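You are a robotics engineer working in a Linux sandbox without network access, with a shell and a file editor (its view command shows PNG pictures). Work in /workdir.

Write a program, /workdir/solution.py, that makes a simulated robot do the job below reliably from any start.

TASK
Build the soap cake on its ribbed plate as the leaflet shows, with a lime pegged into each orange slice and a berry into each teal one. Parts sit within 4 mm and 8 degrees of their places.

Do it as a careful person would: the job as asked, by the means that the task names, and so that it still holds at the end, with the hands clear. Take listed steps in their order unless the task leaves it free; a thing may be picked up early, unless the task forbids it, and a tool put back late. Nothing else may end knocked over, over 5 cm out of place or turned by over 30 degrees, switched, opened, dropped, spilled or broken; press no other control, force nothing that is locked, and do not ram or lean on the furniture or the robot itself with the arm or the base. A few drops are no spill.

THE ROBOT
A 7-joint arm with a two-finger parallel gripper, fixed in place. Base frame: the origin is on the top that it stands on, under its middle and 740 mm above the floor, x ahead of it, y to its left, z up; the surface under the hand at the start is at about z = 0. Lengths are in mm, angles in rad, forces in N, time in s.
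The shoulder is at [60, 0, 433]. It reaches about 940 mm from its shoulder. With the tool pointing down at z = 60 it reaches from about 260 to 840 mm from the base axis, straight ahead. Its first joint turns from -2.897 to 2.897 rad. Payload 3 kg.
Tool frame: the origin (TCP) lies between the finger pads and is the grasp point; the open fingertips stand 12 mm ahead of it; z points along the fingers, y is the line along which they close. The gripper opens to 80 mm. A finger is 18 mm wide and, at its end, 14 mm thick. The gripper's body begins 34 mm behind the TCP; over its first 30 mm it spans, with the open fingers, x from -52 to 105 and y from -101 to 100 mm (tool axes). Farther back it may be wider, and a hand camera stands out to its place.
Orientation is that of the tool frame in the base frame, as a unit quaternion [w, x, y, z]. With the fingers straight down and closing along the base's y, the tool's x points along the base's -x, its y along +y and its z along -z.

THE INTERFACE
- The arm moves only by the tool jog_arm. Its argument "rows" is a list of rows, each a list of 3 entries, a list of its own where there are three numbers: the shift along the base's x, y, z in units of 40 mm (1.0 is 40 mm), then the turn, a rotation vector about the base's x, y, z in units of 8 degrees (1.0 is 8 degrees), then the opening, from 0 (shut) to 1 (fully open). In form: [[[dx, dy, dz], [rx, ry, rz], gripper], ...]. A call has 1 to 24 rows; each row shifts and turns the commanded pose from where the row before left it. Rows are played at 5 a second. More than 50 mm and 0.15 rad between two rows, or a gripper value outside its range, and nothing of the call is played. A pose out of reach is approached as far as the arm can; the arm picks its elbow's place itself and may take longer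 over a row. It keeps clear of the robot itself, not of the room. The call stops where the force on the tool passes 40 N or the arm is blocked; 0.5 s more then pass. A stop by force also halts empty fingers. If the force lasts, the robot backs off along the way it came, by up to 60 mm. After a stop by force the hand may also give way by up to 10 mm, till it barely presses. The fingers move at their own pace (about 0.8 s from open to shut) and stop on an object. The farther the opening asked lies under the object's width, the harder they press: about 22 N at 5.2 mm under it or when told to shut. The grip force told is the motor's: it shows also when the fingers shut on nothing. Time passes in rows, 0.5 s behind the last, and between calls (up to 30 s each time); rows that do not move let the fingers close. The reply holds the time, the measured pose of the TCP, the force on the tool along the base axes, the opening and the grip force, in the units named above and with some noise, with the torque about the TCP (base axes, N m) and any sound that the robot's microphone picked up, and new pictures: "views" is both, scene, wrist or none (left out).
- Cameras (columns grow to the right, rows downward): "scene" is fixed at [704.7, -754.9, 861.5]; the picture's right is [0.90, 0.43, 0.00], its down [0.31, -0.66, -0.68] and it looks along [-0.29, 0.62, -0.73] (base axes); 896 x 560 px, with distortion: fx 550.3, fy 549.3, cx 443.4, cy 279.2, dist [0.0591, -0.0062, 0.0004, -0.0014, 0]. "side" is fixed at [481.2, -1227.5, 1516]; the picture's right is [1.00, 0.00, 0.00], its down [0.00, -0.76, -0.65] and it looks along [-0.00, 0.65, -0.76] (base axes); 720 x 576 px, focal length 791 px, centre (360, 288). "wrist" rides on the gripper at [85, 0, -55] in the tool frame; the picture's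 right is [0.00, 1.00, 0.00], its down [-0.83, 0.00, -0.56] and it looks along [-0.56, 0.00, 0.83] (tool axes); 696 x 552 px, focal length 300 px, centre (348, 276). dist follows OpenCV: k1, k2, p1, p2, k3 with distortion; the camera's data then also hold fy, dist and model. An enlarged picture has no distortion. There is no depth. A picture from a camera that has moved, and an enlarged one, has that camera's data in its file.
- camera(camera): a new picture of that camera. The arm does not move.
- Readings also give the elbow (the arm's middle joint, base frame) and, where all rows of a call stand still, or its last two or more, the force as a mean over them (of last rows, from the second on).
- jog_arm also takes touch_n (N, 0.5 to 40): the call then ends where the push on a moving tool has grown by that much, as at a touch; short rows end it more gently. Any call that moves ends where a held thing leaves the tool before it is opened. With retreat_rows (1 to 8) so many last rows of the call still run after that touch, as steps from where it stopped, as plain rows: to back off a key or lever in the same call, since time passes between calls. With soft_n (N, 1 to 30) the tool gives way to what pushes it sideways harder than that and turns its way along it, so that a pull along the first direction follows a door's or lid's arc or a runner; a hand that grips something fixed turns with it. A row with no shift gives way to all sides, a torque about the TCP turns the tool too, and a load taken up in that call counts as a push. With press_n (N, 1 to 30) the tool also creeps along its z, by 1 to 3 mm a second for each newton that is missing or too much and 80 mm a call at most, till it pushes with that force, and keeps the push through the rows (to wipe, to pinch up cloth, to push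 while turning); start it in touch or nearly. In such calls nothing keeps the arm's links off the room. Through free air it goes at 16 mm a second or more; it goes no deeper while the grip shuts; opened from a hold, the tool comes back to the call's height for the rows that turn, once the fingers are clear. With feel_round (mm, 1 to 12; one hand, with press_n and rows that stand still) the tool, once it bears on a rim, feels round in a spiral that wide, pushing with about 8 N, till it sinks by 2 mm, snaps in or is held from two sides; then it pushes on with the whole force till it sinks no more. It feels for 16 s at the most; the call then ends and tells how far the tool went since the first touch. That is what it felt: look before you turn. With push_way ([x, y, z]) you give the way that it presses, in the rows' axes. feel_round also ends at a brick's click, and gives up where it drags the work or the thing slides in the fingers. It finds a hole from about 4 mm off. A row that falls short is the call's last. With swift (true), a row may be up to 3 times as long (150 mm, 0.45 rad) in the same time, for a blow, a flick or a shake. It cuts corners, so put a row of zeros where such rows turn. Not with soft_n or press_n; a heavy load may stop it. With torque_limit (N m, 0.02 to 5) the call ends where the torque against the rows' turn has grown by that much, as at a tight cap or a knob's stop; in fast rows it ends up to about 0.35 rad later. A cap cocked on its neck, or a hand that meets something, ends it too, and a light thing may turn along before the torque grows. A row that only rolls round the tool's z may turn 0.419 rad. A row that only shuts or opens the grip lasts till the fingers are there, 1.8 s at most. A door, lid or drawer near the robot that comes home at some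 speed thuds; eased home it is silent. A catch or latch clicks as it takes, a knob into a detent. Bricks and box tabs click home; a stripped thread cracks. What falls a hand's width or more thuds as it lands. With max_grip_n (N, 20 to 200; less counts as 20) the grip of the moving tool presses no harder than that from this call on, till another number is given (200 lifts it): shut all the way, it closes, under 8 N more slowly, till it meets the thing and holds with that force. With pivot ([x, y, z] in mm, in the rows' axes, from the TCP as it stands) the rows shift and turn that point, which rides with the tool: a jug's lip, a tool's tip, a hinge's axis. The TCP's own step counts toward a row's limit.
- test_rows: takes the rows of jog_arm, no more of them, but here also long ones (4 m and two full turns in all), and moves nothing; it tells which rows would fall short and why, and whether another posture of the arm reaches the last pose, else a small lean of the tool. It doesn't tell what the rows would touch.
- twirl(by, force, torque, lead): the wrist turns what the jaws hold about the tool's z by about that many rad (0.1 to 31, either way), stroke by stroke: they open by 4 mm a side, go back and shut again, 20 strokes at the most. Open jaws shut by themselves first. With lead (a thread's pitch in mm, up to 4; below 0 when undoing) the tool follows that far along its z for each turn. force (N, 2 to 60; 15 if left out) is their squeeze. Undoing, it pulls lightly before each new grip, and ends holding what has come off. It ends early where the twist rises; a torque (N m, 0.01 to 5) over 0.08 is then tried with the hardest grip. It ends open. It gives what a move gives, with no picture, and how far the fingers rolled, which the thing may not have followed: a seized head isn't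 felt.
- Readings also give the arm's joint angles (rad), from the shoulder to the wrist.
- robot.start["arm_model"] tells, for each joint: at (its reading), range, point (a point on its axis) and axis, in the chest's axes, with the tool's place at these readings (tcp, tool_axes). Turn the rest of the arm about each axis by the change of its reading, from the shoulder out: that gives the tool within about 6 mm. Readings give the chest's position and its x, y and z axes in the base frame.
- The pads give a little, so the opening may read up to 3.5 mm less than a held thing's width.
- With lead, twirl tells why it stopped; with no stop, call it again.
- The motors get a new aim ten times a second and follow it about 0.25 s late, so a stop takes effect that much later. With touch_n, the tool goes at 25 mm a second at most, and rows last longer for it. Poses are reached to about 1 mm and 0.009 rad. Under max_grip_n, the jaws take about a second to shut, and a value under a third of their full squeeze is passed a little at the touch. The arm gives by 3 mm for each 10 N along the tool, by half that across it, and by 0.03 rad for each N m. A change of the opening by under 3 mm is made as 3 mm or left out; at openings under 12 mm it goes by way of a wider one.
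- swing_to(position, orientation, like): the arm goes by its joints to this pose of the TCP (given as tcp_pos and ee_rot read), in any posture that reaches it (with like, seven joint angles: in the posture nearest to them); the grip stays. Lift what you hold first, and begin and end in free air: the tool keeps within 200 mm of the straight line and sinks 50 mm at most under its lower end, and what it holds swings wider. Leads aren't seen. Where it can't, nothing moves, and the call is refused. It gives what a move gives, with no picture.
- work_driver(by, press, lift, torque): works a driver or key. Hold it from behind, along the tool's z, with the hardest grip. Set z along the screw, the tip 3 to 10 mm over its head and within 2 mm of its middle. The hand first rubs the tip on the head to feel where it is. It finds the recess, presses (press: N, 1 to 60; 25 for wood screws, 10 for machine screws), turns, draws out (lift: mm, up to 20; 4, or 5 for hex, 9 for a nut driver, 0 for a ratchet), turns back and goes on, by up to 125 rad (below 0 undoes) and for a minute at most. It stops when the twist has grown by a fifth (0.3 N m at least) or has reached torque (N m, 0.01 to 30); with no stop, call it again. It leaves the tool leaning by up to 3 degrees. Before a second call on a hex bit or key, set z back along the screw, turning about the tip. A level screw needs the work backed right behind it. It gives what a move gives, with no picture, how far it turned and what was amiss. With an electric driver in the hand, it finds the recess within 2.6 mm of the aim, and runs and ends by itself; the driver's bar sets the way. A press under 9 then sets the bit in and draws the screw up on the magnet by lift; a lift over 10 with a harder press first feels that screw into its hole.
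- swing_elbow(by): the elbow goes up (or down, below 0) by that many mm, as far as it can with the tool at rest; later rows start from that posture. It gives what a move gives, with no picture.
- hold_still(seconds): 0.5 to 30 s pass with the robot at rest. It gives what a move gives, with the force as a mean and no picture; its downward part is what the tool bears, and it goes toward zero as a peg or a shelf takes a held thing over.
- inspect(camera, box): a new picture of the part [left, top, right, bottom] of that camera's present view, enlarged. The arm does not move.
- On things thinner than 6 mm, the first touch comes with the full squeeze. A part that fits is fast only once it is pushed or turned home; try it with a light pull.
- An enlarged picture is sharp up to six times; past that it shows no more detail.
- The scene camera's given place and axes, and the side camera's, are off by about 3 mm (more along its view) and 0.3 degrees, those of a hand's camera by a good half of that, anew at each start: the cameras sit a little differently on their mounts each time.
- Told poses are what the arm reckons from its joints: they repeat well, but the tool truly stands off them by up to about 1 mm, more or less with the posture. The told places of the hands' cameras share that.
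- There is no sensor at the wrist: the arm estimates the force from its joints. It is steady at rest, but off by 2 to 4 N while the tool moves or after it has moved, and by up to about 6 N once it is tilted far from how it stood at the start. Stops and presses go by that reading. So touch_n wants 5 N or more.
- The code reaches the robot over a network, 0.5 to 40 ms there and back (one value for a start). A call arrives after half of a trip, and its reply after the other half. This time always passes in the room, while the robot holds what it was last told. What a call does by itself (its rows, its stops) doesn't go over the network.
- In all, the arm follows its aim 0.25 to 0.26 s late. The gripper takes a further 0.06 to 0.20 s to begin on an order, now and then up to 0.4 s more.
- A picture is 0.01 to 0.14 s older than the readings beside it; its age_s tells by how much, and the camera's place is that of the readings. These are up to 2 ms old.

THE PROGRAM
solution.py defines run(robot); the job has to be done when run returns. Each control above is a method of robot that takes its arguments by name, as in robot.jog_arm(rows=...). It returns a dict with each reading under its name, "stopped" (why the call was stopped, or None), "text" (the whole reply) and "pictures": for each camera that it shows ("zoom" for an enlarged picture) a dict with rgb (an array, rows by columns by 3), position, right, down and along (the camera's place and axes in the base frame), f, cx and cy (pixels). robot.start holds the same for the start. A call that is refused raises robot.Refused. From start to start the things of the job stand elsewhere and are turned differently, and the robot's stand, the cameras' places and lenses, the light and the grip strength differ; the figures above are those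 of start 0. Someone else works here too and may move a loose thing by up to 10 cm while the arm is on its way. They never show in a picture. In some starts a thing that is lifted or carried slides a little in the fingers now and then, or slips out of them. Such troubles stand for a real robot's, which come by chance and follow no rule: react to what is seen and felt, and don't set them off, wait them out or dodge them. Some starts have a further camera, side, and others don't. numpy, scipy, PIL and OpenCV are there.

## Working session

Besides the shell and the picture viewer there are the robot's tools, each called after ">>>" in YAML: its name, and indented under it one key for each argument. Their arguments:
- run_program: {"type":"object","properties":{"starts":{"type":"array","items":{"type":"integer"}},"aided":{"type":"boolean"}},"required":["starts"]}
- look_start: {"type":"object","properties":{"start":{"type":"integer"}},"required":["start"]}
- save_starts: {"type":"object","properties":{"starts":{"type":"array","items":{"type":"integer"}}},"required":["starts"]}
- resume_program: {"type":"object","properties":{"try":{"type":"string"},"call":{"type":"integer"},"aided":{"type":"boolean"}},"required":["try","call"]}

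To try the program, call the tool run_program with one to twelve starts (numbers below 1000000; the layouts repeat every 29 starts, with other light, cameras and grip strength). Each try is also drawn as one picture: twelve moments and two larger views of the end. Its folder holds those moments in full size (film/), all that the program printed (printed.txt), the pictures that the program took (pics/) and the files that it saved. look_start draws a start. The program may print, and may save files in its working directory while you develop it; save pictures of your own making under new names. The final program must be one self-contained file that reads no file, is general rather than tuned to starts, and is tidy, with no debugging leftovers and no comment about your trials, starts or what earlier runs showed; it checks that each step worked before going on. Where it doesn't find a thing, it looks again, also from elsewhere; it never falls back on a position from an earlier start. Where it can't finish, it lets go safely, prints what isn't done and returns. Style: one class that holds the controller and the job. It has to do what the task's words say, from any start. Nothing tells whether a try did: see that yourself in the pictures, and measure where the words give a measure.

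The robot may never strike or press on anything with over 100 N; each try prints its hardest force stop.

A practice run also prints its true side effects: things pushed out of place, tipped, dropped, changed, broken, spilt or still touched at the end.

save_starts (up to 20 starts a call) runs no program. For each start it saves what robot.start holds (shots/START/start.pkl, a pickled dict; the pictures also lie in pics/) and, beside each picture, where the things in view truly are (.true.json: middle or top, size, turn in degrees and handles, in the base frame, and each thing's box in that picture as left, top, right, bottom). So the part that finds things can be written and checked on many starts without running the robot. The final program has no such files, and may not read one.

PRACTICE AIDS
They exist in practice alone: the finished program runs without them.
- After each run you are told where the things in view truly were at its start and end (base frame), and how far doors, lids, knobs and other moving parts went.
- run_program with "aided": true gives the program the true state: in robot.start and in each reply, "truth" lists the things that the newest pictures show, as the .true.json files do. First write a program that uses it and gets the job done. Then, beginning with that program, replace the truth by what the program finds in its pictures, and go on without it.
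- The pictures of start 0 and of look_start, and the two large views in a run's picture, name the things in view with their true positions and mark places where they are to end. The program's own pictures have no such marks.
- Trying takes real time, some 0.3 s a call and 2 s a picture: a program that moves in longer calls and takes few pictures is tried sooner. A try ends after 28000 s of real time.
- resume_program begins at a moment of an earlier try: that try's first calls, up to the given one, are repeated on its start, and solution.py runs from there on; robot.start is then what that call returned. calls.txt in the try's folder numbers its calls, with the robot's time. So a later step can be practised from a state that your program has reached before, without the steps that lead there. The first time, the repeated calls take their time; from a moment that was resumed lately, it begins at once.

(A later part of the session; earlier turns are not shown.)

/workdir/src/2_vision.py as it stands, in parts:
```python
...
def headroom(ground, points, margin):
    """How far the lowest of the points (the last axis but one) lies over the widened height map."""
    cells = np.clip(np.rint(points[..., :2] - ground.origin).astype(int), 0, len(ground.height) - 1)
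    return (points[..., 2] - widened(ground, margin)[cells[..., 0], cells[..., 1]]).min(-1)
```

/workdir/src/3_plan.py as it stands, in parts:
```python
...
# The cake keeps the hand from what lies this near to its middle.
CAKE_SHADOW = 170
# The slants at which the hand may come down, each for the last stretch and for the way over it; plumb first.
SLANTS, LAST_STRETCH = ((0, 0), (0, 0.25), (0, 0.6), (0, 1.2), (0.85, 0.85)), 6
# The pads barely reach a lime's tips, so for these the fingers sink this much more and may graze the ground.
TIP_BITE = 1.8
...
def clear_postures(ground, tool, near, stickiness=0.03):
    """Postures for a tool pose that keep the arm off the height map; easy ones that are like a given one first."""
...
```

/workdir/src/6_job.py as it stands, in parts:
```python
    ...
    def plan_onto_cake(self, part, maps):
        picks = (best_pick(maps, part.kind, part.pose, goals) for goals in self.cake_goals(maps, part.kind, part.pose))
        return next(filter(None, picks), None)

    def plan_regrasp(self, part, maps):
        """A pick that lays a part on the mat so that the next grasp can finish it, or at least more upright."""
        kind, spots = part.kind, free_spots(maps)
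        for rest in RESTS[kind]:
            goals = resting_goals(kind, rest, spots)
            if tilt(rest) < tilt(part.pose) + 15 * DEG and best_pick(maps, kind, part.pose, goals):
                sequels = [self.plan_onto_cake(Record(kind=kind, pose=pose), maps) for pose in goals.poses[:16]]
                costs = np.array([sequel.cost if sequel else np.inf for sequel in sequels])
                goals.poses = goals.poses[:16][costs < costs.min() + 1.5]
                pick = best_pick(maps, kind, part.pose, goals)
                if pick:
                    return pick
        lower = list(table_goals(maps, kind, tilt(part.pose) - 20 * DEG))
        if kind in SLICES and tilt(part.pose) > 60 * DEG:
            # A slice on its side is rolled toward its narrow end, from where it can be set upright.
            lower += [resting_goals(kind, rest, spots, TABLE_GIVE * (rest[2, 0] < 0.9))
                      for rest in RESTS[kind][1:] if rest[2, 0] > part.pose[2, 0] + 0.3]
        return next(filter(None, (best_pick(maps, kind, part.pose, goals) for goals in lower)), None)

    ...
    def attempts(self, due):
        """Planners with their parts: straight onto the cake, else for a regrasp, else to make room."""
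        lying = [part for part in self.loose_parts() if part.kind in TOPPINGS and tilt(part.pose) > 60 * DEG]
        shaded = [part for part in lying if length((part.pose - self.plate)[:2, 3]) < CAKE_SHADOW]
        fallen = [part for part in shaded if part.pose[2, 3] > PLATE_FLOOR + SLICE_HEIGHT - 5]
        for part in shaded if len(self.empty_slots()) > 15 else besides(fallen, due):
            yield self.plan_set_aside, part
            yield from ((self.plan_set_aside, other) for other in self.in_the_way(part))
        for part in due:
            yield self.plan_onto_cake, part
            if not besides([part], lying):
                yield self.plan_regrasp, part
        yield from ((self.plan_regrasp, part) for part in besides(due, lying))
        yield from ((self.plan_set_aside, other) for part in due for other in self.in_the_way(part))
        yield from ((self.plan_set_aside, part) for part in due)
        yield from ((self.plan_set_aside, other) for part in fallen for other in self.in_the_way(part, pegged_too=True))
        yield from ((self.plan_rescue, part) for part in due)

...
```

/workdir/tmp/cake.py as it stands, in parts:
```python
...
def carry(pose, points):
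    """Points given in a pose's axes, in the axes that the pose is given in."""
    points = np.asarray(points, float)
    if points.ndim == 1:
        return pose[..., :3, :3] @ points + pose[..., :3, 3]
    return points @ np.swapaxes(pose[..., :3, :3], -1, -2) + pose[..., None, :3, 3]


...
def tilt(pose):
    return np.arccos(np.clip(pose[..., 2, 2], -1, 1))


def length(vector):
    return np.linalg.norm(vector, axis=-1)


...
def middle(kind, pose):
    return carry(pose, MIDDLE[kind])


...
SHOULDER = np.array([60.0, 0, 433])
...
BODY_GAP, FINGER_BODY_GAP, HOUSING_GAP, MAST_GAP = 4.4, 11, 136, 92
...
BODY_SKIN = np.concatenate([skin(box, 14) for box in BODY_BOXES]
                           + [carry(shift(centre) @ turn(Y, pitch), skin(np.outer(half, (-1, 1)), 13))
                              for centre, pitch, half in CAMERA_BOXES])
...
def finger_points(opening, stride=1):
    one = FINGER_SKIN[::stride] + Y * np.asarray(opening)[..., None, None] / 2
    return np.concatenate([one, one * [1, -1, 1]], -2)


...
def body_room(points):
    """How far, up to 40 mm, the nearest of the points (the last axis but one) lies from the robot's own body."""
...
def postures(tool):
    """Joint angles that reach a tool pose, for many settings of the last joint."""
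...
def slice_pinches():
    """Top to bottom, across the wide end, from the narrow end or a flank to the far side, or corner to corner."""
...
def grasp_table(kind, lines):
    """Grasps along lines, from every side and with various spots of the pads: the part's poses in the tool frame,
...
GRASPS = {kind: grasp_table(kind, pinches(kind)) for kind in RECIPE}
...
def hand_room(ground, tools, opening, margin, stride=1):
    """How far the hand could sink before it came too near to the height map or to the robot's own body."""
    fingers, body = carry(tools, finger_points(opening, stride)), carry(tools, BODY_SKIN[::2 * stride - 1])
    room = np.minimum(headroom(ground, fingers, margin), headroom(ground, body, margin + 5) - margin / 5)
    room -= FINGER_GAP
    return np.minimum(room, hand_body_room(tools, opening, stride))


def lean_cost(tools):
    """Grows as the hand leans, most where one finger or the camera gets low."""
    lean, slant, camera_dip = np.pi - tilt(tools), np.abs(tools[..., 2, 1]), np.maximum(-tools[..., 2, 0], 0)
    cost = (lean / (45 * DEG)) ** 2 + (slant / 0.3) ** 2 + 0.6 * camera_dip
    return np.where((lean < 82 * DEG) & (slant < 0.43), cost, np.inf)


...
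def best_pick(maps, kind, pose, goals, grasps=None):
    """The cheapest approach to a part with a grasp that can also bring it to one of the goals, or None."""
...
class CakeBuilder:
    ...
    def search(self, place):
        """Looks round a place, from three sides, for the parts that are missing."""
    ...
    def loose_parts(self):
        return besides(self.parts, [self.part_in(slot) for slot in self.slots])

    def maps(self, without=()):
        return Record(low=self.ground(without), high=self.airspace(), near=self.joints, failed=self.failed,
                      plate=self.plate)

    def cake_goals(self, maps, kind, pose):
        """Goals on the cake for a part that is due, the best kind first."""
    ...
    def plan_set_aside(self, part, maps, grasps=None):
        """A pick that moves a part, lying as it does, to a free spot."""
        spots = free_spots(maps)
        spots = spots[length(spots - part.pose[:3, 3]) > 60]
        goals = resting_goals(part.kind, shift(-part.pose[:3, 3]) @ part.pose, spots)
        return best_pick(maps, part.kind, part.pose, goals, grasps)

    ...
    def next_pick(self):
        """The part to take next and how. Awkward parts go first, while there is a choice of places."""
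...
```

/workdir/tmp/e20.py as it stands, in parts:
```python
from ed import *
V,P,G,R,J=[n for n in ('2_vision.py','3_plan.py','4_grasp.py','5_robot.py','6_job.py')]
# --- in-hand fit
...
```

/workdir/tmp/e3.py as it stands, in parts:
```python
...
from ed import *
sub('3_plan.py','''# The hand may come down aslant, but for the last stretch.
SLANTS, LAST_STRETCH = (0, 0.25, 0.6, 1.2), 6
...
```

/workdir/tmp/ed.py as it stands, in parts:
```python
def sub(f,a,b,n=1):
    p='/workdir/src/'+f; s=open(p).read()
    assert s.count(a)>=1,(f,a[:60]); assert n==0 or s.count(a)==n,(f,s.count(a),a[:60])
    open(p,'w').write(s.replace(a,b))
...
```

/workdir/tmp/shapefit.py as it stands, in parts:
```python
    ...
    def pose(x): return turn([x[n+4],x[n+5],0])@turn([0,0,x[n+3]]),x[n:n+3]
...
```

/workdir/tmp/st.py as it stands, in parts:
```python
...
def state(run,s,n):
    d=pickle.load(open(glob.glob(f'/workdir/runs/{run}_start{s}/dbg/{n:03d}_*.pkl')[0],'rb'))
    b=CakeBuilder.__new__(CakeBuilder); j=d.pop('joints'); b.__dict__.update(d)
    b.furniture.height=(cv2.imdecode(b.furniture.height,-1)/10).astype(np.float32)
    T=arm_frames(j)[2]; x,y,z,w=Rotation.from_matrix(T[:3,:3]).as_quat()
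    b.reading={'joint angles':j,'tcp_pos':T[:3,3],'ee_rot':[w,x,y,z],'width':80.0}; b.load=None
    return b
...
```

```bash
cd /workdir/tmp; grep -h "###\|stopped" ../runs/051_start2{55,56,58,59,60,62,63}/log.txt | cut -c1-150; echo; python lg.py 051 254 -a 1135 1197 | cut -c1-250; echo; python lg.py 051 258 -a 330 600 | cut -c1-200 | tail -32; echo;  python lg.py 051 255 -a 700 800 | cut -c1-200
```

```text
   724   stopped swing_to the held thing left the tool; the commanded pose is now the measured one [0.2, 0.6, -0.3]
   753 ### Setback: the lime part slipped out of the fingers.
   780   stopped jog_arm stopped in row 4: the held thing left the tool; the commanded pose is now the measured one [-0.6, -1.1, -4.1]
   825 ### Setback: the lime part slipped out of the fingers.
  1251 ### The cake is complete.
   158 ### Setback: not found yet: teal.
   901 ### Setback: the fingers missed the lime part.
   917 ### Setback: no grasp for any lime part.
   934 ### Setback: no grasp for any lime part.
   952 ### Setback: no grasp for any lime part.
   952 ### The cake is complete.
   176 ### Setback: the orange part does not show where it was.
   348   stopped jog_arm stopped in row 7: the held thing left the tool; the commanded pose is now the measured one [-0.1, -0.1, 0.0]
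   388 ### Setback: the teal part slipped out of the fingers.
   406   stopped jog_arm stopped in row 1: the held thing left the tool; the commanded pose is now the measured one [-1.4, 0.7, -0.6]
   438 ### Setback: the teal part slipped out of the fingers.
   569 ### Setback: no grasp for any teal part.
   583 ### Setback: no grasp for any teal part.
   594 ### Setback: no grasp for any teal part.
   594 ### The cake is complete.
   901 ### Setback: the fingers missed the berry part.
  1194 ### The cake is complete.
   690 ### Setback: the arm cannot go straight down here.
  1068 ### The cake is complete.
   324 ### Setback: the orange part does not show where it was.
   688 ### Setback: the arm cannot go straight down here.
  1102 ### The cake is complete.
   768 ### Setback: the arm cannot go straight down here.
  1198 ### Setback: the cream part slid in the fingers.
  1257 ### Setback: the cream part slid in the fingers.
  1309 ### The cake is complete.

 1137 fit confirm berry #166 d [-0. -0.4 -0.3] r [ 0.3 -0.3 -1.1] sup 0.91
 1137 PICK berry [ 198.8 -126.8 25.8] t0 h-8 cost 1.5 w20/34 [ 200. -127. 35.] lean 15 cam 15 sl -0 -> [465. 27. 53.] t0 l15 12s #167 call 864
 1152 fit reach_for berry #168 d [ 0.4 0.3 -0. ] r [-0. -0. 0.6] sup 0.96
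 1160 descend to -0.0 short -0.1 err [ 0. -0.] 0.3deg F [-0.1 -0.1 -0.1]
 1162 closed 18.0 21.1
 1166 fit check_load berry #169 d [0.4 0.1 0.4] r [ 0.1 -1.1 0. ] sup 0.50
 1171 fit check_load berry #170 d [0.1 0. 0.1] r [-0. 0.1 -0. ] sup 0.46
 1171 hole measure_holes #171 [0.2 0.2 0. ]
 1174 stopped jog_arm stopped in row 10: the force on the tool passed its limit at 40 N (the readings are from after the stop); the commanded pose is now the measured one
 1176 descend [466. 29. 79.] lean 16 cam 16 sl 0 to 1.0 short 0.1 err [-0.2 -0. ] 0.3deg F [ 0.6 0.8 -0.1] STOP
 1180 fit confirm berry #172 d [ 0.4 -0. 0.1] r [0.1 0.1 0.6] sup 0.85
 1180 INSPECT
 1197 fit inspect lime #173 d [-0.2 0.1 -0.3] r [ 1.6 -1.2 0.1] sup 0.92
 1197 fit inspect lime #174 d [-0.1 -0.2 -0.5] r [-0.3 -0.2 -0.4] sup 0.89
 1197 fit inspect lime #175 d [-0.2 -0.1 0.1] r [-0.7 1.4 -0.2] sup 0.89
 1197 fit inspect lime #176 d [-0. 0. 0.3] r [0.4 1.3 0. ] sup 0.91
 1197 fit inspect berry #177 d [-0.9 -0.2 0. ] r [-0.1 1.1 -0.3] sup 0.83
 1197 fit inspect berry #178 d [-0.3 -0.5 -0.1] r [-0.2 -0.4 -1.9] sup 0.83
 1197 fit inspect berry #179 d [-0.5 -0.5 0.2] r [-1.1 0.1 0.3] sup 0.88
 1197 fit inspect berry #180 d [-0.4 -0.4 0. ] r [0.1 0. 3.9] sup 0.83
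 1197 hole measure_holes #181 [ 0. 0.1 -0. ]
 1197 PICK cream [ 254.7 -162.9 31.2] t0 h-0 cost 2.7 w32/38 [ 255. -163. 35.] lean 7 cam 7 sl 0 -> [465. 86. 71.] t0 l8 3s #182 call 905

 473 descend [409. 87. 61.] lean 0 cam -0 sl -0 to -0.7 short 0.8 err [0.6 0.2] 0.3deg F [0.6 0.8 1.3] STOP
 477 hole confirm #59 [ 0.6 -0.7 -0. ]
 477 PICK teal [619.4 25.7 29.4] t0 h135 cost 1.0 w53/67 [619. 26. 46.] lean 0 cam 0 sl -0 -> [465. 143. 25.] t0 l0 7s #60 call 396
 483 fit reach_for teal #61 d [ 0. 0.1 -0. ] r [-0. 0. 0.1] sup 1.01
 490 descend to -0.0 short 0.5 err [-0.7 0. ] 0.5deg F [0.3 0.6 0.3]
 491 closed 52.8 22.5
 495 fit check_load teal #62 d [-0.1 0.1 -0.4] r [-0.1 -0.2 0.6] sup 0.85
 499 fit check_load teal #63 d [-0. -0. 0.] r [0. 0.1 0. ] sup 0.84
 509 descend [465. 143. 62.] lean 0 cam -0 sl 0 to -0.7 short 2.8 err [0.9 0. ] 0.1deg F [ 0.1 -0.7 1.1] STOP
 511 fit check_load teal #64 d [ 0. -0. -0.] r [ 0.2 -0.2 -0.1] sup 0.48
 512 descend [464. 143. 62.] lean 0 cam -0 sl 0 to -0.7 short 2.3 err [ 0.4 -0.6] 0.3deg F [ 0.3 -1.6 0.4] STOP
 514 fit check_load teal #65 d [ 0. -0. 0.] r [ 0. 0.1 -0.1] sup 0.48
 516 descend [466. 143. 62.] lean 0 cam -0 sl 0 to -0.7 short 2.6 err [ 0. -0.5] 0.3deg F [-1.1 -1. 0.9] STOP
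 518 fit check_load teal #66 d [-0.1 -0. 0. ] r [ 0. -0.2 0. ] sup 0.48
 520 descend [465. 142. 62.] lean 0 cam 0 sl 0 to -0.7 short 0.6 err [0.2 0.8] 0.1deg F [0.1 0.1 1.2] STOP
 523 hole confirm #67 [-0.2 -0.1 -0. ]
 523 PICK teal [438.5 388.3 20.7] t0 h36 cost 0.9 w53/79 [439. 388. 38.] lean 0 cam 0 sl 0 -> [465. 31. 25.] t0 l0 2s #68 call 434
 530 fit reach_for teal #69 d [-0.6 -0.8 -0.1] r [ 0.1 0.1 -0. ] sup 0.91
 538 descend to -0.0 short -0.3 err [0.1 0.3] 0.6deg F [-0.4 -0.5 0.6]
 540 closed 52.8 25.0
 543 fit check_load teal #70 d [-0.1 0.1 -0.2] r [-0. 0.2 -0.1] sup 0.86
 547 fit check_load teal #71 d [-0.1 0. 0. ] r [-0. -0. -0.] sup 0.84
 553 descend [465. 31. 61.] lean 0 cam -0 sl -0 to -0.7 short 0.6 err [0.2 0.2] 0.3deg F [ 0.4 -0.3 1.6] STOP
 557 hole confirm #72 [0.1 0.9 0. ]
 569 rec teal [764.8 540.8 20.4] t0 h38 sup 0.80 n3 #74
 569 ### Setback: no grasp for any teal part.
 583 rec teal [765. 540.8 20.3] t0 h38 sup 0.76 n3 #76
 583 ### Setback: no grasp for any teal part.
 594 rec teal [765. 540.9 20.2] t0 h38 sup 0.89 n3 #78
 594 ### Setback: no grasp for any teal part.
 594 CUT #79 11
 594 ### The cake is complete.

 705 rec lime [605.1 320.4 16.6] t93 h88 sup 1.05 n3 #100
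 705 PICK lime [605.1 320.4 16.6] t93 h88 cost 6.7 w46/72 [606. 319. 24.] lean 11 cam -11 sl 0 -> [542. 161. 53.] t5 l78 3s #101 call 542
 711 fit reach_for lime #102 d [-0.2 0.2 0. ] r [ 0. -0. 0.1] sup 1.07
 718 descend to -1.8 short -1.5 err [-0.5 0.6] 0.4deg F [0.2 0.5 0.7]
 720 closed 45.8 27.3
 724 fit check_load lime #103 d [-0.1 -0.1 0.6] r [ 0.2 0.8 -0. ] sup 0.98
 724 stopped swing_to the held thing left the tool; the commanded pose is now the measured one [0.2, 0.6, -0.3]
 730 SEARCH [608. 321. 180.] {'lime': 1}
 753 rec lime [674.6 256.6 16.6] t92 h-30 sup 0.95 n3 #104
 753 ### Setback: the lime part slipped out of the fingers.
 753 PICK lime [674.6 256.6 16.6] t92 h-30 cost 6.6 w46/72 [673. 256. 24.] lean 12 cam -12 sl -0 -> [542. 161. 53.] t5 l75 2s #105 call 581
 761 fit reach_for lime #106 d [-0.2 0.3 0. ] r [ 0. -0. 0.1] sup 1.07
 768 descend to -1.8 short -1.5 err [ 0.4 -0.2] 0.5deg F [-0.4 0.4 -0.7]
 770 closed 45.8 26.8
 774 fit check_load lime #107 d [-0.5 -0.1 0.7] r [ 0.1 -0.1 0. ] sup 0.99
 780 fit check_load lime #108 d [-0.1 0. 0.1] r [ 0.1 -0.2 1.1] sup 0.90
 780 hole measure_holes #109 [ 0.9 1.1 -0. ]
 780 stopped jog_arm stopped in row 4: the held thing left the tool; the commanded pose is now the measured one [-0.6, -1.1, -4.1]
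 782 descend [544. 167. 72.] lean 75 cam 75 sl 1 to 5.7 short 39.4 err [-0.5 -0.6] 1.1deg F [-0.6 -1.1 -4.1] STOP
 787 SEARCH [543. 166. 115.] {'lime': 1}
```

```bash
cd /workdir/tmp; python lg.py 051 258 -a 315 440 | cut -c1-220; cat > v3.py <<'E'
import re,glob
for d in sorted(glob.glob('/workdir/runs/0[345]*_start*')):
    run,s=d.split('/')[-1].split('_start')
    if not glob.glob(d+'/log.txt') or int(run)<38: continue
    L=open(d+'/log.txt').read().split('\n'); row=[]
    other=sum('slipped' in l and 'lime' not in l for l in L)
    for i,l in enumerate(L):
        m=re.search(r'PICK lime \[(.*?)\] t(\d+) h(\S+) cost (\S+).*? w(4\d)/(\d+).* l(\d+) ',l)
        if not m or int(m[2])<60: continue
        out,closed,dz,when='ok',None,[],''
        for k in L[i+1:]:
            if 'PICK' in k: break
            if 'closed' in k and closed is None: closed=k.split()[2:4]; t0=int(k.split()[0])
            h=re.search(r'check_load lime #\d+ d \[(.*?)\]',k)
            if h: dz.append(h[1].split()[2])
            if 'left the tool' in k: when=f"{int(k.split()[0])-t0}s {k.split()[2]}"
            for w in ('missed','slipped','slid'):
                if w in k and out in('ok','slid'): out=w
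        if closed: row.append(f"{closed[1]}N l{m[7]} dz{','.join(dz[:2])} {out if out!='ok' else ''} {when}".strip())
    if row: print(run,s,f'o{other}',' | '.join(row))
E
python v3.py
```

```text
 316 hole confirm #44 [-0.8 -0.3 -0. ]
 316 INSPECT
 329 hole measure_holes #45 [-0.1 -0.3 -0.3]
 329 hole measure_holes #46 [ 0.4 0.2 -0.4]
 329 hole measure_holes #47 [-0.2 -0. -0.4]
 329 hole measure_holes #48 [ 0.2 -0.2 -0.5]
 329 PICK teal [695.1 472. 26.2] t15 h53 cost 9.1 w59/80 [710. 491. 45.] lean 27 cam 27 sl -2 -> [409. 87. 25.] t0 l41 5s #49 call 295
 338 fit reach_for teal #50 d [-0.8 -0.2 0.2] r [ 0.1 -0.1 0. ] sup 1.04
 346 descend to -0.0 short 0.8 err [-0.1 0.1] 0.3deg F [-0.3 0. -0.6]
 347 closed 58.5 23.3
 348 stopped jog_arm stopped in row 7: the held thing left the tool; the commanded pose is now the measured one [-0.1, -0.1, 0.0]
 355 SEARCH [709. 492. 124.] {'teal': 1}
 388 rec teal [721.6 504.6 20.5] t0 h38 sup 0.76 n3 #51
 388 ### Setback: the teal part slipped out of the fingers.
 388 PICK teal [721.6 504.6 20.5] t0 h38 cost 11.8 w59/80 [736. 516. 45.] lean 41 cam 41 sl 0 -> [409. 87. 25.] t0 l41 6s #52 call 333
 396 fit reach_for teal #53 d [-0.5 -0.5 -0. ] r [ 0. -0. 0.2] sup 0.71
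 404 descend to -0.0 short 0.3 err [-0.5 0.2] 0.3deg F [-0.3 -0.3 0.7]
 405 closed 58.5 23.5
 406 stopped jog_arm stopped in row 1: the held thing left the tool; the commanded pose is now the measured one [-1.4, 0.7, -0.6]
 412 SEARCH [736. 516. 52.] {'teal': 1}
 438 rec teal [764.7 540.6 20.2] t0 h38 sup 0.79 n3 #54
 438 ### Setback: the teal part slipped out of the fingers.
 438 PICK teal [666.4 246.4 29.3] t0 h135 cost 0.8 w53/79 [666. 246. 46.] lean 0 cam -0 sl -0 -> [465. 143. 25.] t0 l0 6s #55 call 369
044 205 o0 22.3N l70 dz slipped 0s jog_arm | 22.4N l75 dz0.8,0.2
044 207 o0 22.8N l73 dz0.5,0.1
044 209 o0 20.7N l80 dz-0.2,-0.3
044 211 o1 21.1N l78 dz0.2 slipped 10s swing_to | 22.1N l80 dz-0.3,-0.3
044 214 o0 22.1N l80 dz slipped 1s jog_arm | 27.3N l80 dz missed | 21.1N l75 dz slipped 0s jog_arm | 22.6N l80 dz0.5,-0.1
044 215 o0 22.1N l78 dz0.5,-0.
044 216 o0 22.9N l2 dz-0.4,0.2 | 22.8N l80 dz0.1,-0.2
045 220 o0 25.8N l80 dz-0.2,-0.3
045 221 o0 23.7N l3 dz0.3 slipped 3s swing_to | 23.5N l75 dz slipped 1s jog_arm | 0.1N l78 dz missed | 23.1N l80 dz0.2,-0.2
045 224 o0 23.4N l67 dz0.1,0.3 | 25.8N l80 dz-0.2,-0.1
045 225 o2 23.0N l80 dz-0.2,-0.1 | 22.7N l78 dz0.6,0.1
045 226 o0 23.5N l78 dz2.3,-2.2 slipped 28s jog_arm | 25.1N l78 dz0.6,0.
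047 230 o0 23.1N l80 dz0.,-0.2
047 234 o0 21.9N l78 dz0.4,-0.
047 238 o0 22.3N l80 dz-0.1,-0.2
047 240 o0 24.9N l54 dz0.1,1.9 slid | 24.9N l80 dz slipped 1s jog_arm | 25.1N l80 dz0.3,-0.6 slid | 24.8N l80 dz0.1,-0.5 slipped 18s swing_to | 25.2N l80 dz0.3,-0.1
050 243 o0 22.3N l72 dz0.6,0.1
050 244 o0 21.8N l75 dz0.4,-0.1
050 245 o0 22.3N l2 dz-0.5,0.1 | 21.9N l80 dz0.,-0.3
050 249 o0 25.7N l75 dz0.7,0.1
050 250 o0 21.8N l3 dz0.5,0.1 | 21.9N l75 dz0.7,0.
050 251 o0 22.0N l75 dz0.5,0.
051 253 o0 22.0N l80 dz0.7 slipped 9s swing_to | 22.0N l75 dz0.6,0.1 | 23.0N l80 dz0.4,-0.
051 254 o0 21.5N l75 dz0.8,0.1 | 22.0N l75 dz0.5,0.
051 255 o0 27.3N l78 dz0.6 slipped 4s swing_to | 26.8N l75 dz0.7,0.1 slipped 10s jog_arm | 27.3N l80 dz-0.3,-0.1
051 259 o0 25.3N l75 dz0.4,-0.
051 263 o0 23.6N l80 dz-0.3,-0.3
```

```bash
cd /workdir/tmp; cat > v1.py <<'E'
from st import *
import cake
for n in (49,52):
    b=state('051',258,n); part,p=b.next_pick(); maps=b.maps([part])
    print(n,p.cost,'hold spot',carry(p.hold,[(20.7,29.5,z) for z in (24.5,31,34.5,40)])[:,::2].round(1).tolist())
    for i,line in enumerate(slice_pinches()):
        T=grasp_table('teal',[line])
        g=next(b.cake_goals(maps,'teal',part.pose))
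        q=best_pick(maps,'teal',part.pose,g,T); r=b.plan_set_aside(part,maps,T)
        if q or r: print('  ',i,line[0].mean(0),line[1],'cake',q and round(q.cost,1),'aside',r and round(r.cost,1),carry((q or r).hold,line[0])[:,::2].round(1).tolist(),'lean',round(180-np.degrees(tilt((q or r).tool))))
E
python v1.py; ls ../runs/051_start258/film | head -20; python st.py 051 258#50 258#53
```

```text
49 9.05627340732029 hold spot [[-11.6, 16.5], [-7.3, 11.6], [-5.0, 9.0], [-1.4, 4.9]]
   2 [20.7  0.  24.5] [0. 1. 0.] cake None aside 4.3 [[2.5, 9.0], [2.5, 9.0]] lean 16
   3 [10.3  4.3 24.5] [0.38 0.92 0.  ] cake None aside 1.7 [[-0.0, 6.0], [0.0, 6.0]] lean 20
   4 [10.3 -4.3 24.5] [ 0.38 -0.92  0.  ] cake None aside 3.5 [[-0.0, 9.0], [-0.0, 9.0]] lean 33
   6 [20.7  0.  31. ] [0. 1. 0.] cake None aside 3.1 [[2.5, 8.0], [2.5, 8.0]] lean 23
   7 [10.3  4.3 31. ] [0.38 0.92 0.  ] cake None aside 1.7 [[-0.0, 3.5], [-0.0, 3.5]] lean 23
   8 [10.3 -4.3 31. ] [ 0.38 -0.92  0.  ] cake None aside 3.2 [[0.0, 6.0], [0.0, 6.0]] lean 37
   10 [20.7  0.  34.5] [0. 1. 0.] cake None aside 3.1 [[-0.0, 8.0], [-0.0, 8.0]] lean 27
   11 [10.3  4.3 34.5] [0.38 0.92 0.  ] cake None aside 2.0 [[-0.0, 3.5], [-0.0, 3.5]] lean 23
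   12 [10.3 -4.3 34.5] [ 0.38 -0.92  0.  ] cake None aside 3.5 [[0.0, 3.5], [0.0, 3.5]] lean 37
   17 [-2.85  9.72 28.  ] [0.8 0.6 0. ] cake None aside 8.0 [[1.2, 4.6], [-1.2, 2.4]] lean 32
   18 [-2.85  9.72 28.  ] [0.77 0.64 0.  ] cake None aside 7.8 [[0.0, 3.5], [-0.0, 3.5]] lean 28
   19 [-2.85  9.72 28.  ] [0.73 0.69 0.  ] cake None aside 7.5 [[-1.5, 2.4], [1.5, 4.6]] lean 27
   20 [-2.85  9.72 36.5 ] [0.8 0.6 0. ] cake None aside 8.0 [[1.2, 4.6], [-1.2, 2.4]] lean 32
   21 [-2.85  9.72 36.5 ] [0.77 0.64 0.  ] cake None aside 7.8 [[0.0, 3.5], [-0.0, 3.5]] lean 28
   22 [-2.85  9.72 36.5 ] [0.73 0.69 0.  ] cake None aside 7.5 [[-1.5, 2.4], [1.5, 4.6]] lean 27
52 11.760854370560663 hold spot [[-11.6, 16.5], [-7.3, 11.6], [-5.0, 9.0], [-1.4, 4.9]]
   3 [10.3  4.3 24.5] [0.38 0.92 0.  ] cake None aside 4.8 [[2.5, 8.0], [2.5, 8.0]] lean 38
   4 [10.3 -4.3 24.5] [ 0.38 -0.92  0.  ] cake None aside 5.1 [[2.5, 8.0], [2.5, 8.0]] lean 41
   6 [20.7  0.  31. ] [0. 1. 0.] cake None aside 6.0 [[2.5, 8.0], [2.5, 8.0]] lean 38
   7 [10.3  4.3 31. ] [0.38 0.92 0.  ] cake None aside 4.6 [[-0.0, 6.0], [-0.0, 6.0]] lean 38
   8 [10.3 -4.3 31. ] [ 0.38 -0.92  0.  ] cake None aside 4.9 [[0.0, 6.0], [-0.0, 6.0]] lean 41
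   10 [20.7  0.  34.5] [0. 1. 0.] cake None aside 6.1 [[2.5, 8.0], [2.5, 8.0]] lean 38
   11 [10.3  4.3 34.5] [0.38 0.92 0.  ] cake None aside 4.7 [[-0.0, 6.0], [-0.0, 6.0]] lean 38
   12 [10.3 -4.3 34.5] [ 0.38 -0.92  0.  ] cake None aside 5.0 [[-0.0, 6.0], [-0.0, 6.0]] lean 41
   18 [-2.85  9.72 28.  ] [0.77 0.64 0.  ] cake None aside 11.7 [[0.0, 8.0], [-0.0, 8.0]] lean 41
   19 [-2.85  9.72 28.  ] [0.73 0.69 0.  ] cake None aside 10.8 [[-1.4, 4.8], [1.4, 7.2]] lean 41
   20 [-2.85  9.72 36.5 ] [0.8 0.6 0. ] cake None aside 11.9 [[1.2, 9.1], [-1.2, 6.9]] lean 41
   21 [-2.85  9.72 36.5 ] [0.77 0.64 0.  ] cake None aside 11.0 [[0.0, 6.0], [-0.0, 6.0]] lean 41
   22 [-2.85  9.72 36.5 ] [0.73 0.69 0.  ] cake None aside 10.2 [[-1.4, 4.8], [1.4, 7.2]] lean 41
   24 [-2.85 -9.72 28.  ] [ 0.77 -0.64  0.  ] cake None aside 12.1 [[0.0, 8.0], [-0.0, 8.0]] lean 41
   25 [-2.85 -9.72 28.  ] [ 0.73 -0.69  0.  ] cake None aside 11.1 [[-1.4, 4.8], [1.4, 7.2]] lean 41
   26 [-2.85 -9.72 36.5 ] [ 0.8 -0.6  0. ] cake None aside 12.5 [[1.1, 9.1], [-1.1, 6.9]] lean 45
   27 [-2.85 -9.72 36.5 ] [ 0.77 -0.64  0.  ] cake None aside 11.3 [[0.0, 6.0], [-0.0, 6.0]] lean 41
   28 [-2.85 -9.72 36.5 ] [ 0.73 -0.69  0.  ] cake None aside 10.5 [[-1.4, 4.8], [1.4, 7.2]] lean 41
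00_0s.png
01_25s.png
02_48s.png
03_85s.png
04_116s.png
05_148s.png
06_186s.png
07_233s.png
08_289s.png
09_399s.png
10_498s.png
11_595s.png
```

View /workdir/runs/051_start258/film.png

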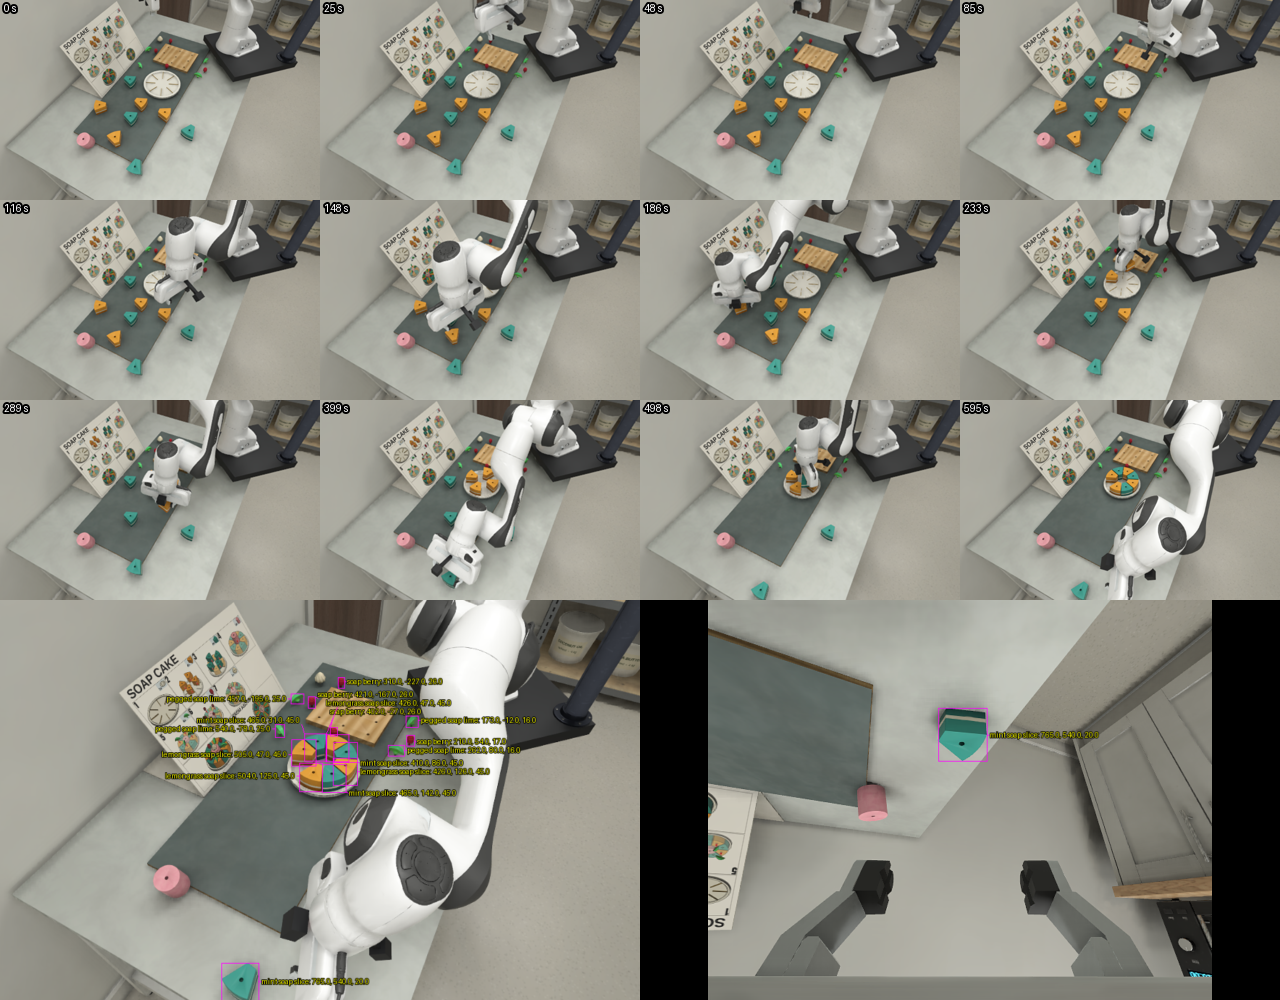

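```bash
cd /workdir/tmp; cat > v3.py <<'E'
import re,glob,numpy as np
for d in sorted(glob.glob('/workdir/runs/0[345]*_start*')):
    run,s=d.split('/')[-1].split('_start')
    if not glob.glob(d+'/log.txt') or int(run)<38: continue
    L=open(d+'/log.txt').read().split('\n')
    for i,l in enumerate(L):
        m=re.search(r'PICK (orange|teal|core) \[(.*?)\] t(\d+) h(\S+) cost (\S+).*? w(\d+)/(\d+).* lean (\d+).*-> \[(.*?)\] t\d+ l(\d+) .*#(\d+)',l)
        if not m: continue
        out,closed='ok',None
        for k in L[i+1:]:
            if 'PICK' in k: break
            if 'closed' in k and closed is None: closed=k.split()[2]; t0=int(k.split()[0])
            if 'left the tool' in k: out=f"{int(k.split()[0])-t0}s "
            for w in ('missed','slipped','slid'):
                if w in k: out=out.replace('ok','')+w
        p=np.array(m[2].split(),float); r=np.hypot(p[0]-60,p[1])
        if closed and (float(m[5])>6.2 or m[6] in('59','61') or ('slipped' in out or 'missed' in out) and r>700): print(run,s,'#'+m[11],m[1],f'r{r:.0f} t{m[3]} c{m[5]} w{m[6]} l{m[8]}>{m[10]} z{m[9].split()[2]}',closed,out)
E
python v3.py
```

```text
044 205 #20 orange r851 t0 c10.9 w61 l34>34 z25. 61.3 ok
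044 208 #44 teal r836 t0 c6.9 w59 l30>30 z25. 58.9 ok
044 209 #58 teal r501 t0 c6.3 w53 l26>26 z25. 52.6 ok
044 210 #66 teal r182 t0 c9.1 w59 l41>41 z25. 58.9 ok
044 211 #19 orange r844 t12 c6.3 w54 l34>45 z25. 54.7 ok
044 215 #58 teal r828 t15 c12.8 w61 l35>45 z25. 60.9 ok
045 222 #24 orange r838 t0 c2.7 w54 l34>34 z25. 54.9 5s slipped
045 223 #19 orange r854 t0 c4.6 w59 l30>30 z25. 58.8 ok
045 223 #43 teal r787 t15 c8.8 w59 l23>37 z25. 58.8 ok
045 226 #45 orange r851 t0 c6.6 w54 l37>37 z25. 54.6 ok
045 226 #69 teal r781 t0 c7.6 w59 l19>19 z25. 58.8 ok
046 216 #34 orange r605 t90 c3.6 w59 l41>49 z25. 59.3 ok
046 218 #37 orange r407 t90 c3.5 w59 l37>52 z25. 59.0 slid
047 229 #49 teal r791 t15 c9.0 w59 l27>41 z25. 58.9 slid
047 229 #79 core r862 t14 c6.2 w54 l39>53 z25. 54.0 1s slipped
047 229 #82 core r864 t13 c6.4 w54 l40>53 z25. 54.0 ok
047 230 #43 teal r829 t14 c12.2 w61 l33>45 z25. 60.9 ok
047 231 #44 orange r851 t0 c13.6 w61 l45>45 z25. 60.8 ok
047 233 #19 orange r846 t17 c7.3 w54 l42>53 z25. 54.9 ok
047 234 #20 orange r851 t0 c10.9 w61 l34>34 z25. 61.2 ok
047 235 #24 orange r818 t14 c3.7 w54 l31>45 z25. 0.0 missed
047 236 #73 core r858 t0 c3.8 w54 l38>37 z25. 54.2 0s slipped
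047 237 #43 teal r836 t0 c6.9 w59 l30>30 z25. 58.8 ok
047 240 #19 orange r844 t11 c6.3 w54 l34>45 z25. 54.6 ok
050 241 #46 teal r789 t15 c10.2 w59 l28>41 z25. 58.8 slid
050 244 #56 teal r827 t15 c11.8 w61 l35>45 z25. 61.0 ok
050 249 #64 teal r539 t0 c8.7 w53 l11>11 z25. 52.5 ok
050 252 #19 orange r854 t0 c4.4 w59 l30>30 z25. 59.0 ok
050 252 #43 teal r787 t15 c8.7 w59 l23>37 z25. 58.8 ok
050 252 #53 teal r650 t0 c9.0 w59 l15>15 z25. 58.8 slid
051 255 #45 orange r850 t0 c6.5 w54 l37>37 z25. 54.5 ok
051 255 #64 teal r780 t0 c7.4 w59 l22>22 z25. 58.8 ok
051 258 #49 teal r791 t15 c9.1 w59 l27>41 z25. 58.5 1s slipped
051 258 #52 teal r832 t0 c11.8 w59 l41>41 z25. 58.5 1s slipped
051 259 #46 teal r830 t14 c12.3 w61 l33>45 z25. 61.0 ok
051 260 #44 orange r851 t0 c13.5 w61 l45>45 z25. 60.8 ok
051 262 #19 orange r848 t17 c7.6 w54 l42>53 z25. 54.7 ok
051 263 #20 orange r851 t0 c10.9 w61 l34>34 z25. 60.9 ok
```

```bash
cd /workdir/tmp; cat > e1.py <<'E'
from ed import *
sub('6_job.py','''    def plan_regrasp(self, part, maps):
''','''    def plan_fetch(self, part, maps):
        """A pick straight onto the cake, unless the part lies far out and a much surer pick can bring it nearer."""
        direct = self.plan_onto_cake(part, maps)
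        nearer = direct and length(part.pose[:2, 3] - SHOULDER[:2]) > FAR_OUT and self.plan_set_aside(part, maps)
        return nearer if nearer and nearer.cost < direct.cost - 4 else direct

    def plan_regrasp(self, part, maps):
''')
sub('6_job.py','''            yield self.plan_onto_cake, part
''','''            yield self.plan_fetch, part
''')
sub('3_plan.py','''CAKE_SHADOW = 170
''','''CAKE_SHADOW = 170
# What slips out of the fingers this far from the shoulder may end out of reach.
FAR_OUT = 700
''')
E
python e1.py; sh build.sh; cat > v1.py <<'E'
from st import *
import time
for r,s,n in (('051',258,49),('051',258,52),('051',259,46),('051',260,44),('051',262,19),('051',263,20),('051',255,45),('051',255,64),('050',252,43),('047',237,43),('047',229,79),('047',236,73)):
    b=state(r,s,n); t=time.time(); part,p=b.next_pick(); print(s,n,f'{p.cost:.1f} w{p.width:.0f}',p.delivery.goal[:3,3].round(),'lean',round(180-np.degrees(tilt(p.tool))),f'{time.time()-t:.0f}s',flush=True)
E
python v1.py; python lg.py 051 256 -a 690 960 | cut -c1-220 | tail -24
```

```text
258 49 1.7 w54 [ 304. -287.   16.] lean 23 3s
258 52 4.6 w54 [545. 262.   9.] lean 38 3s
259 46 5.7 w54 [656.  57.  17.] lean 27 2s
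260 44 13.5 w61 [540. 232.  25.] lean 45 1s
262 19 7.6 w54 [507.  47.  25.] lean 42 2s
263 20 10.9 w61 [426.  47.  25.] lean 34 1s
255 45 6.5 w54 [540. 160.  25.] lean 37 1s
255 64 1.3 w54 [ 415. -219.    9.] lean 22 3s
252 43 1.7 w54 [ 404. -237.   16.] lean 23 3s
237 43 2.6 w59 [580. 297.   9.] lean 30 2s
229 79 6.2 w54 [466.  87.  25.] lean 39 0s
236 73 3.8 w54 [501. 122.  25.] lean 38 0s
 733 rec lime [167.1 -9.6 25.5] t0 h25 sup 1.07 n3 #108
 733 PICK lime [167.1 -9.6 25.5] t0 h25 cost 75.0 w47/55 [175. -8. 42.] lean 35 cam -35 sl 0 way [99. 17.] -> [204. 546. 9.] t0 l35 34s #109 call 567
 753 fit reach_for lime #110 d [ 0.8 -0. 0. ] r [-0. -0. 0.] sup 1.00
 762 descend to -0.0 short 0.1 err [-0.6 0. ] 0.4deg F [0.4 1.4 2.7]
 782 rec lime [168.9 -17.4 25.4] t0 h30 sup 1.06 n3 #111
 782 PICK lime [168.9 -17.4 25.4] t0 h30 cost 75.3 w47/55 [177. -15. 42.] lean 35 cam -35 sl -0 way [98. 26.] -> [204. 546. 9.] t0 l35 34s #112 call 590
 804 fit reach_for lime #113 d [0.5 0.8 0. ] r [-0. -0. 0.] sup 1.00
 814 descend to -0.0 short 0.3 err [ 0.4 -0.1] 0.5deg F [-0.2 0.1 0.7]
 836 rec lime [169.8 -23.1 25.1] t0 h-145 sup 1.07 n3 #114
 836 PICK lime [169.8 -23.1 25.1] t0 h-145 cost 18.8 w28/54 [175. -25. 45.] lean 55 cam 55 sl 0 way [ 72. -27.] -> [204. 476. 9.] t0 l55 24s #115 call 615
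 857 fit reach_for lime #116 d [-0.2 -0.5 0. ] r [0. 0. 0.2] sup 0.99
 866 descend to -0.0 short -0.2 err [0.2 0.6] 0.4deg F [2. 1.5 2.6]
 868 closed 0.8 0.1
 873 SEARCH [170. -24. 9.] {'lime': 1}
 901 rec lime [170.7 8.7 16.5] t92 h-50 sup 0.96 n3 #117
 901 ### Setback: the fingers missed the lime part.
 917 rec lime [170.3 8.6 16. ] t92 h-56 sup 0.95 n3 #119
 917 ### Setback: no grasp for any lime part.
 934 rec lime [170.9 8.9 16.6] t92 h-50 sup 0.96 n3 #121
 934 ### Setback: no grasp for any lime part.
 952 rec lime [171.4 8.7 16.8] t92 h-55 sup 0.94 n3 #123
 952 ### Setback: no grasp for any lime part.
 952 CUT #124 6
 952 ### The cake is complete.
```

```bash
cd /workdir/tmp; cat > v1.py <<'E'
from st import *
import time,cake
b=state('051',256,124)
part=[p for p in b.loose_parts() if p.kind=='lime'][0]; print(part.pose.round(2)); maps=b.maps([part])
print([(p.kind,middle(p.kind,p.pose).round()) for p in b.loose_parts()])
holds,widths,costs=GRASPS['lime']; pose=part.pose
us=np.isfinite(lean_cost(pose[:3,:3]@np.swapaxes(holds[:,:3,:3],1,2))); holds,widths,costs=holds[us].astype(float),widths[us],costs[us]
tools=pose@np.linalg.inv(holds); print(len(tools))
R=[]
for i in range(0,len(tools),1000):
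    T,w=tools[i:i+1000],widths[i:i+1000]+6
    f,bd=carry(T,finger_points(w,3)),carry(T,BODY_SKIN[::3])
    R.append(np.c_[headroom(maps.low,f,1)-1,headroom(maps.low,bd,6)-1.2,body_room(f)-FINGER_BODY_GAP,body_room(bd)-BODY_GAP])
R=np.concatenate(R); print((R>0).sum(0),(R>0).all(1).sum())
for i in np.argsort(-R.min(1))[:12]:
    T=tools[i]; P=postures(T)
    print(R[i],f'w{widths[i]:.0f} lean {180-np.degrees(tilt(T)):.0f}',T[:3,1],T[2,0].round(2),len(P),len(clear_postures(maps.low,T,maps.near)),hand_room(maps.low,T,widths[i]+6,1).round(1))
E
python v1.py; python st.py 051 256#123
```

```text
[[  0.05   0.14  -0.99 187.42]
 [ -0.08  -0.99  -0.14  10.96]
 [ -1.     0.08  -0.04  17.5 ]
 [  0.     0.     0.     1.  ]]
[('berry', array([443., 287.,  25.])), ('berry', array([178., -97.,  25.])), ('berry', array([444.,  -2.,  25.])), ('berry', array([457., -46.,  25.])), ('cream', array([ 413., -123.,   31.])), ('lime', array([171.,   9.,  17.]))]
65564
[  593 28937 38882  6219] 0
[-2.12 -2.92 20.93 -3.41] w46 lean 28 [ 0.05 -1.    0.08] -0.46 114 9 -4.4
[-3.26 -4.06 23.43 -1.19] w46 lean 28 [ 0.05 -1.    0.08] -0.46 119 10 -5.5
[-2.99  0.79 21.77 -4.25] w46 lean 25 [ 0.05 -1.    0.08] -0.42 151 11 -4.3
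[-4.31 -3.15 19.67 -4.03] w46 lean 28 [ 0.04 -0.99  0.15] -0.45 120 11 -11.5
[-4.36 -0.25 24.27 -1.98] w46 lean 25 [ 0.05 -1.    0.08] -0.42 150 12 -5.4
[ 1.07 -1.69 12.6  -4.4 ] w46 lean 28 [ 0.14 -0.99  0.01] -0.46 107 11 -4.4
[-0.59 -3.43 15.4  -4.4 ] w45 lean 28 [-0.06 -1.    0.  ] -0.46 114 13 -5.3
[-2.58 -0.8  20.43 -4.4 ] w46 lean 25 [ 0.05 -1.    0.01] -0.42 160 10 -4.4
[-3.91 -1.28 13.63 -4.4 ] w45 lean 27 [-0.06 -0.99  0.14] -0.43 138 9 -9.8
[-3.54 10.47 16.36 -4.4 ] w45 lean 20 [-0.06 -1.    0.07] -0.33 119 8 -7.5
[-3.86  1.68 17.28 -4.4 ] w45 lean 25 [-0.06 -1.    0.07] -0.41 164 9 -4.7
[-3.37 -3.54 15.87 -4.4 ] w46 lean 29 [ 0.13 -0.98  0.15] -0.46 114 10 -4.4
```

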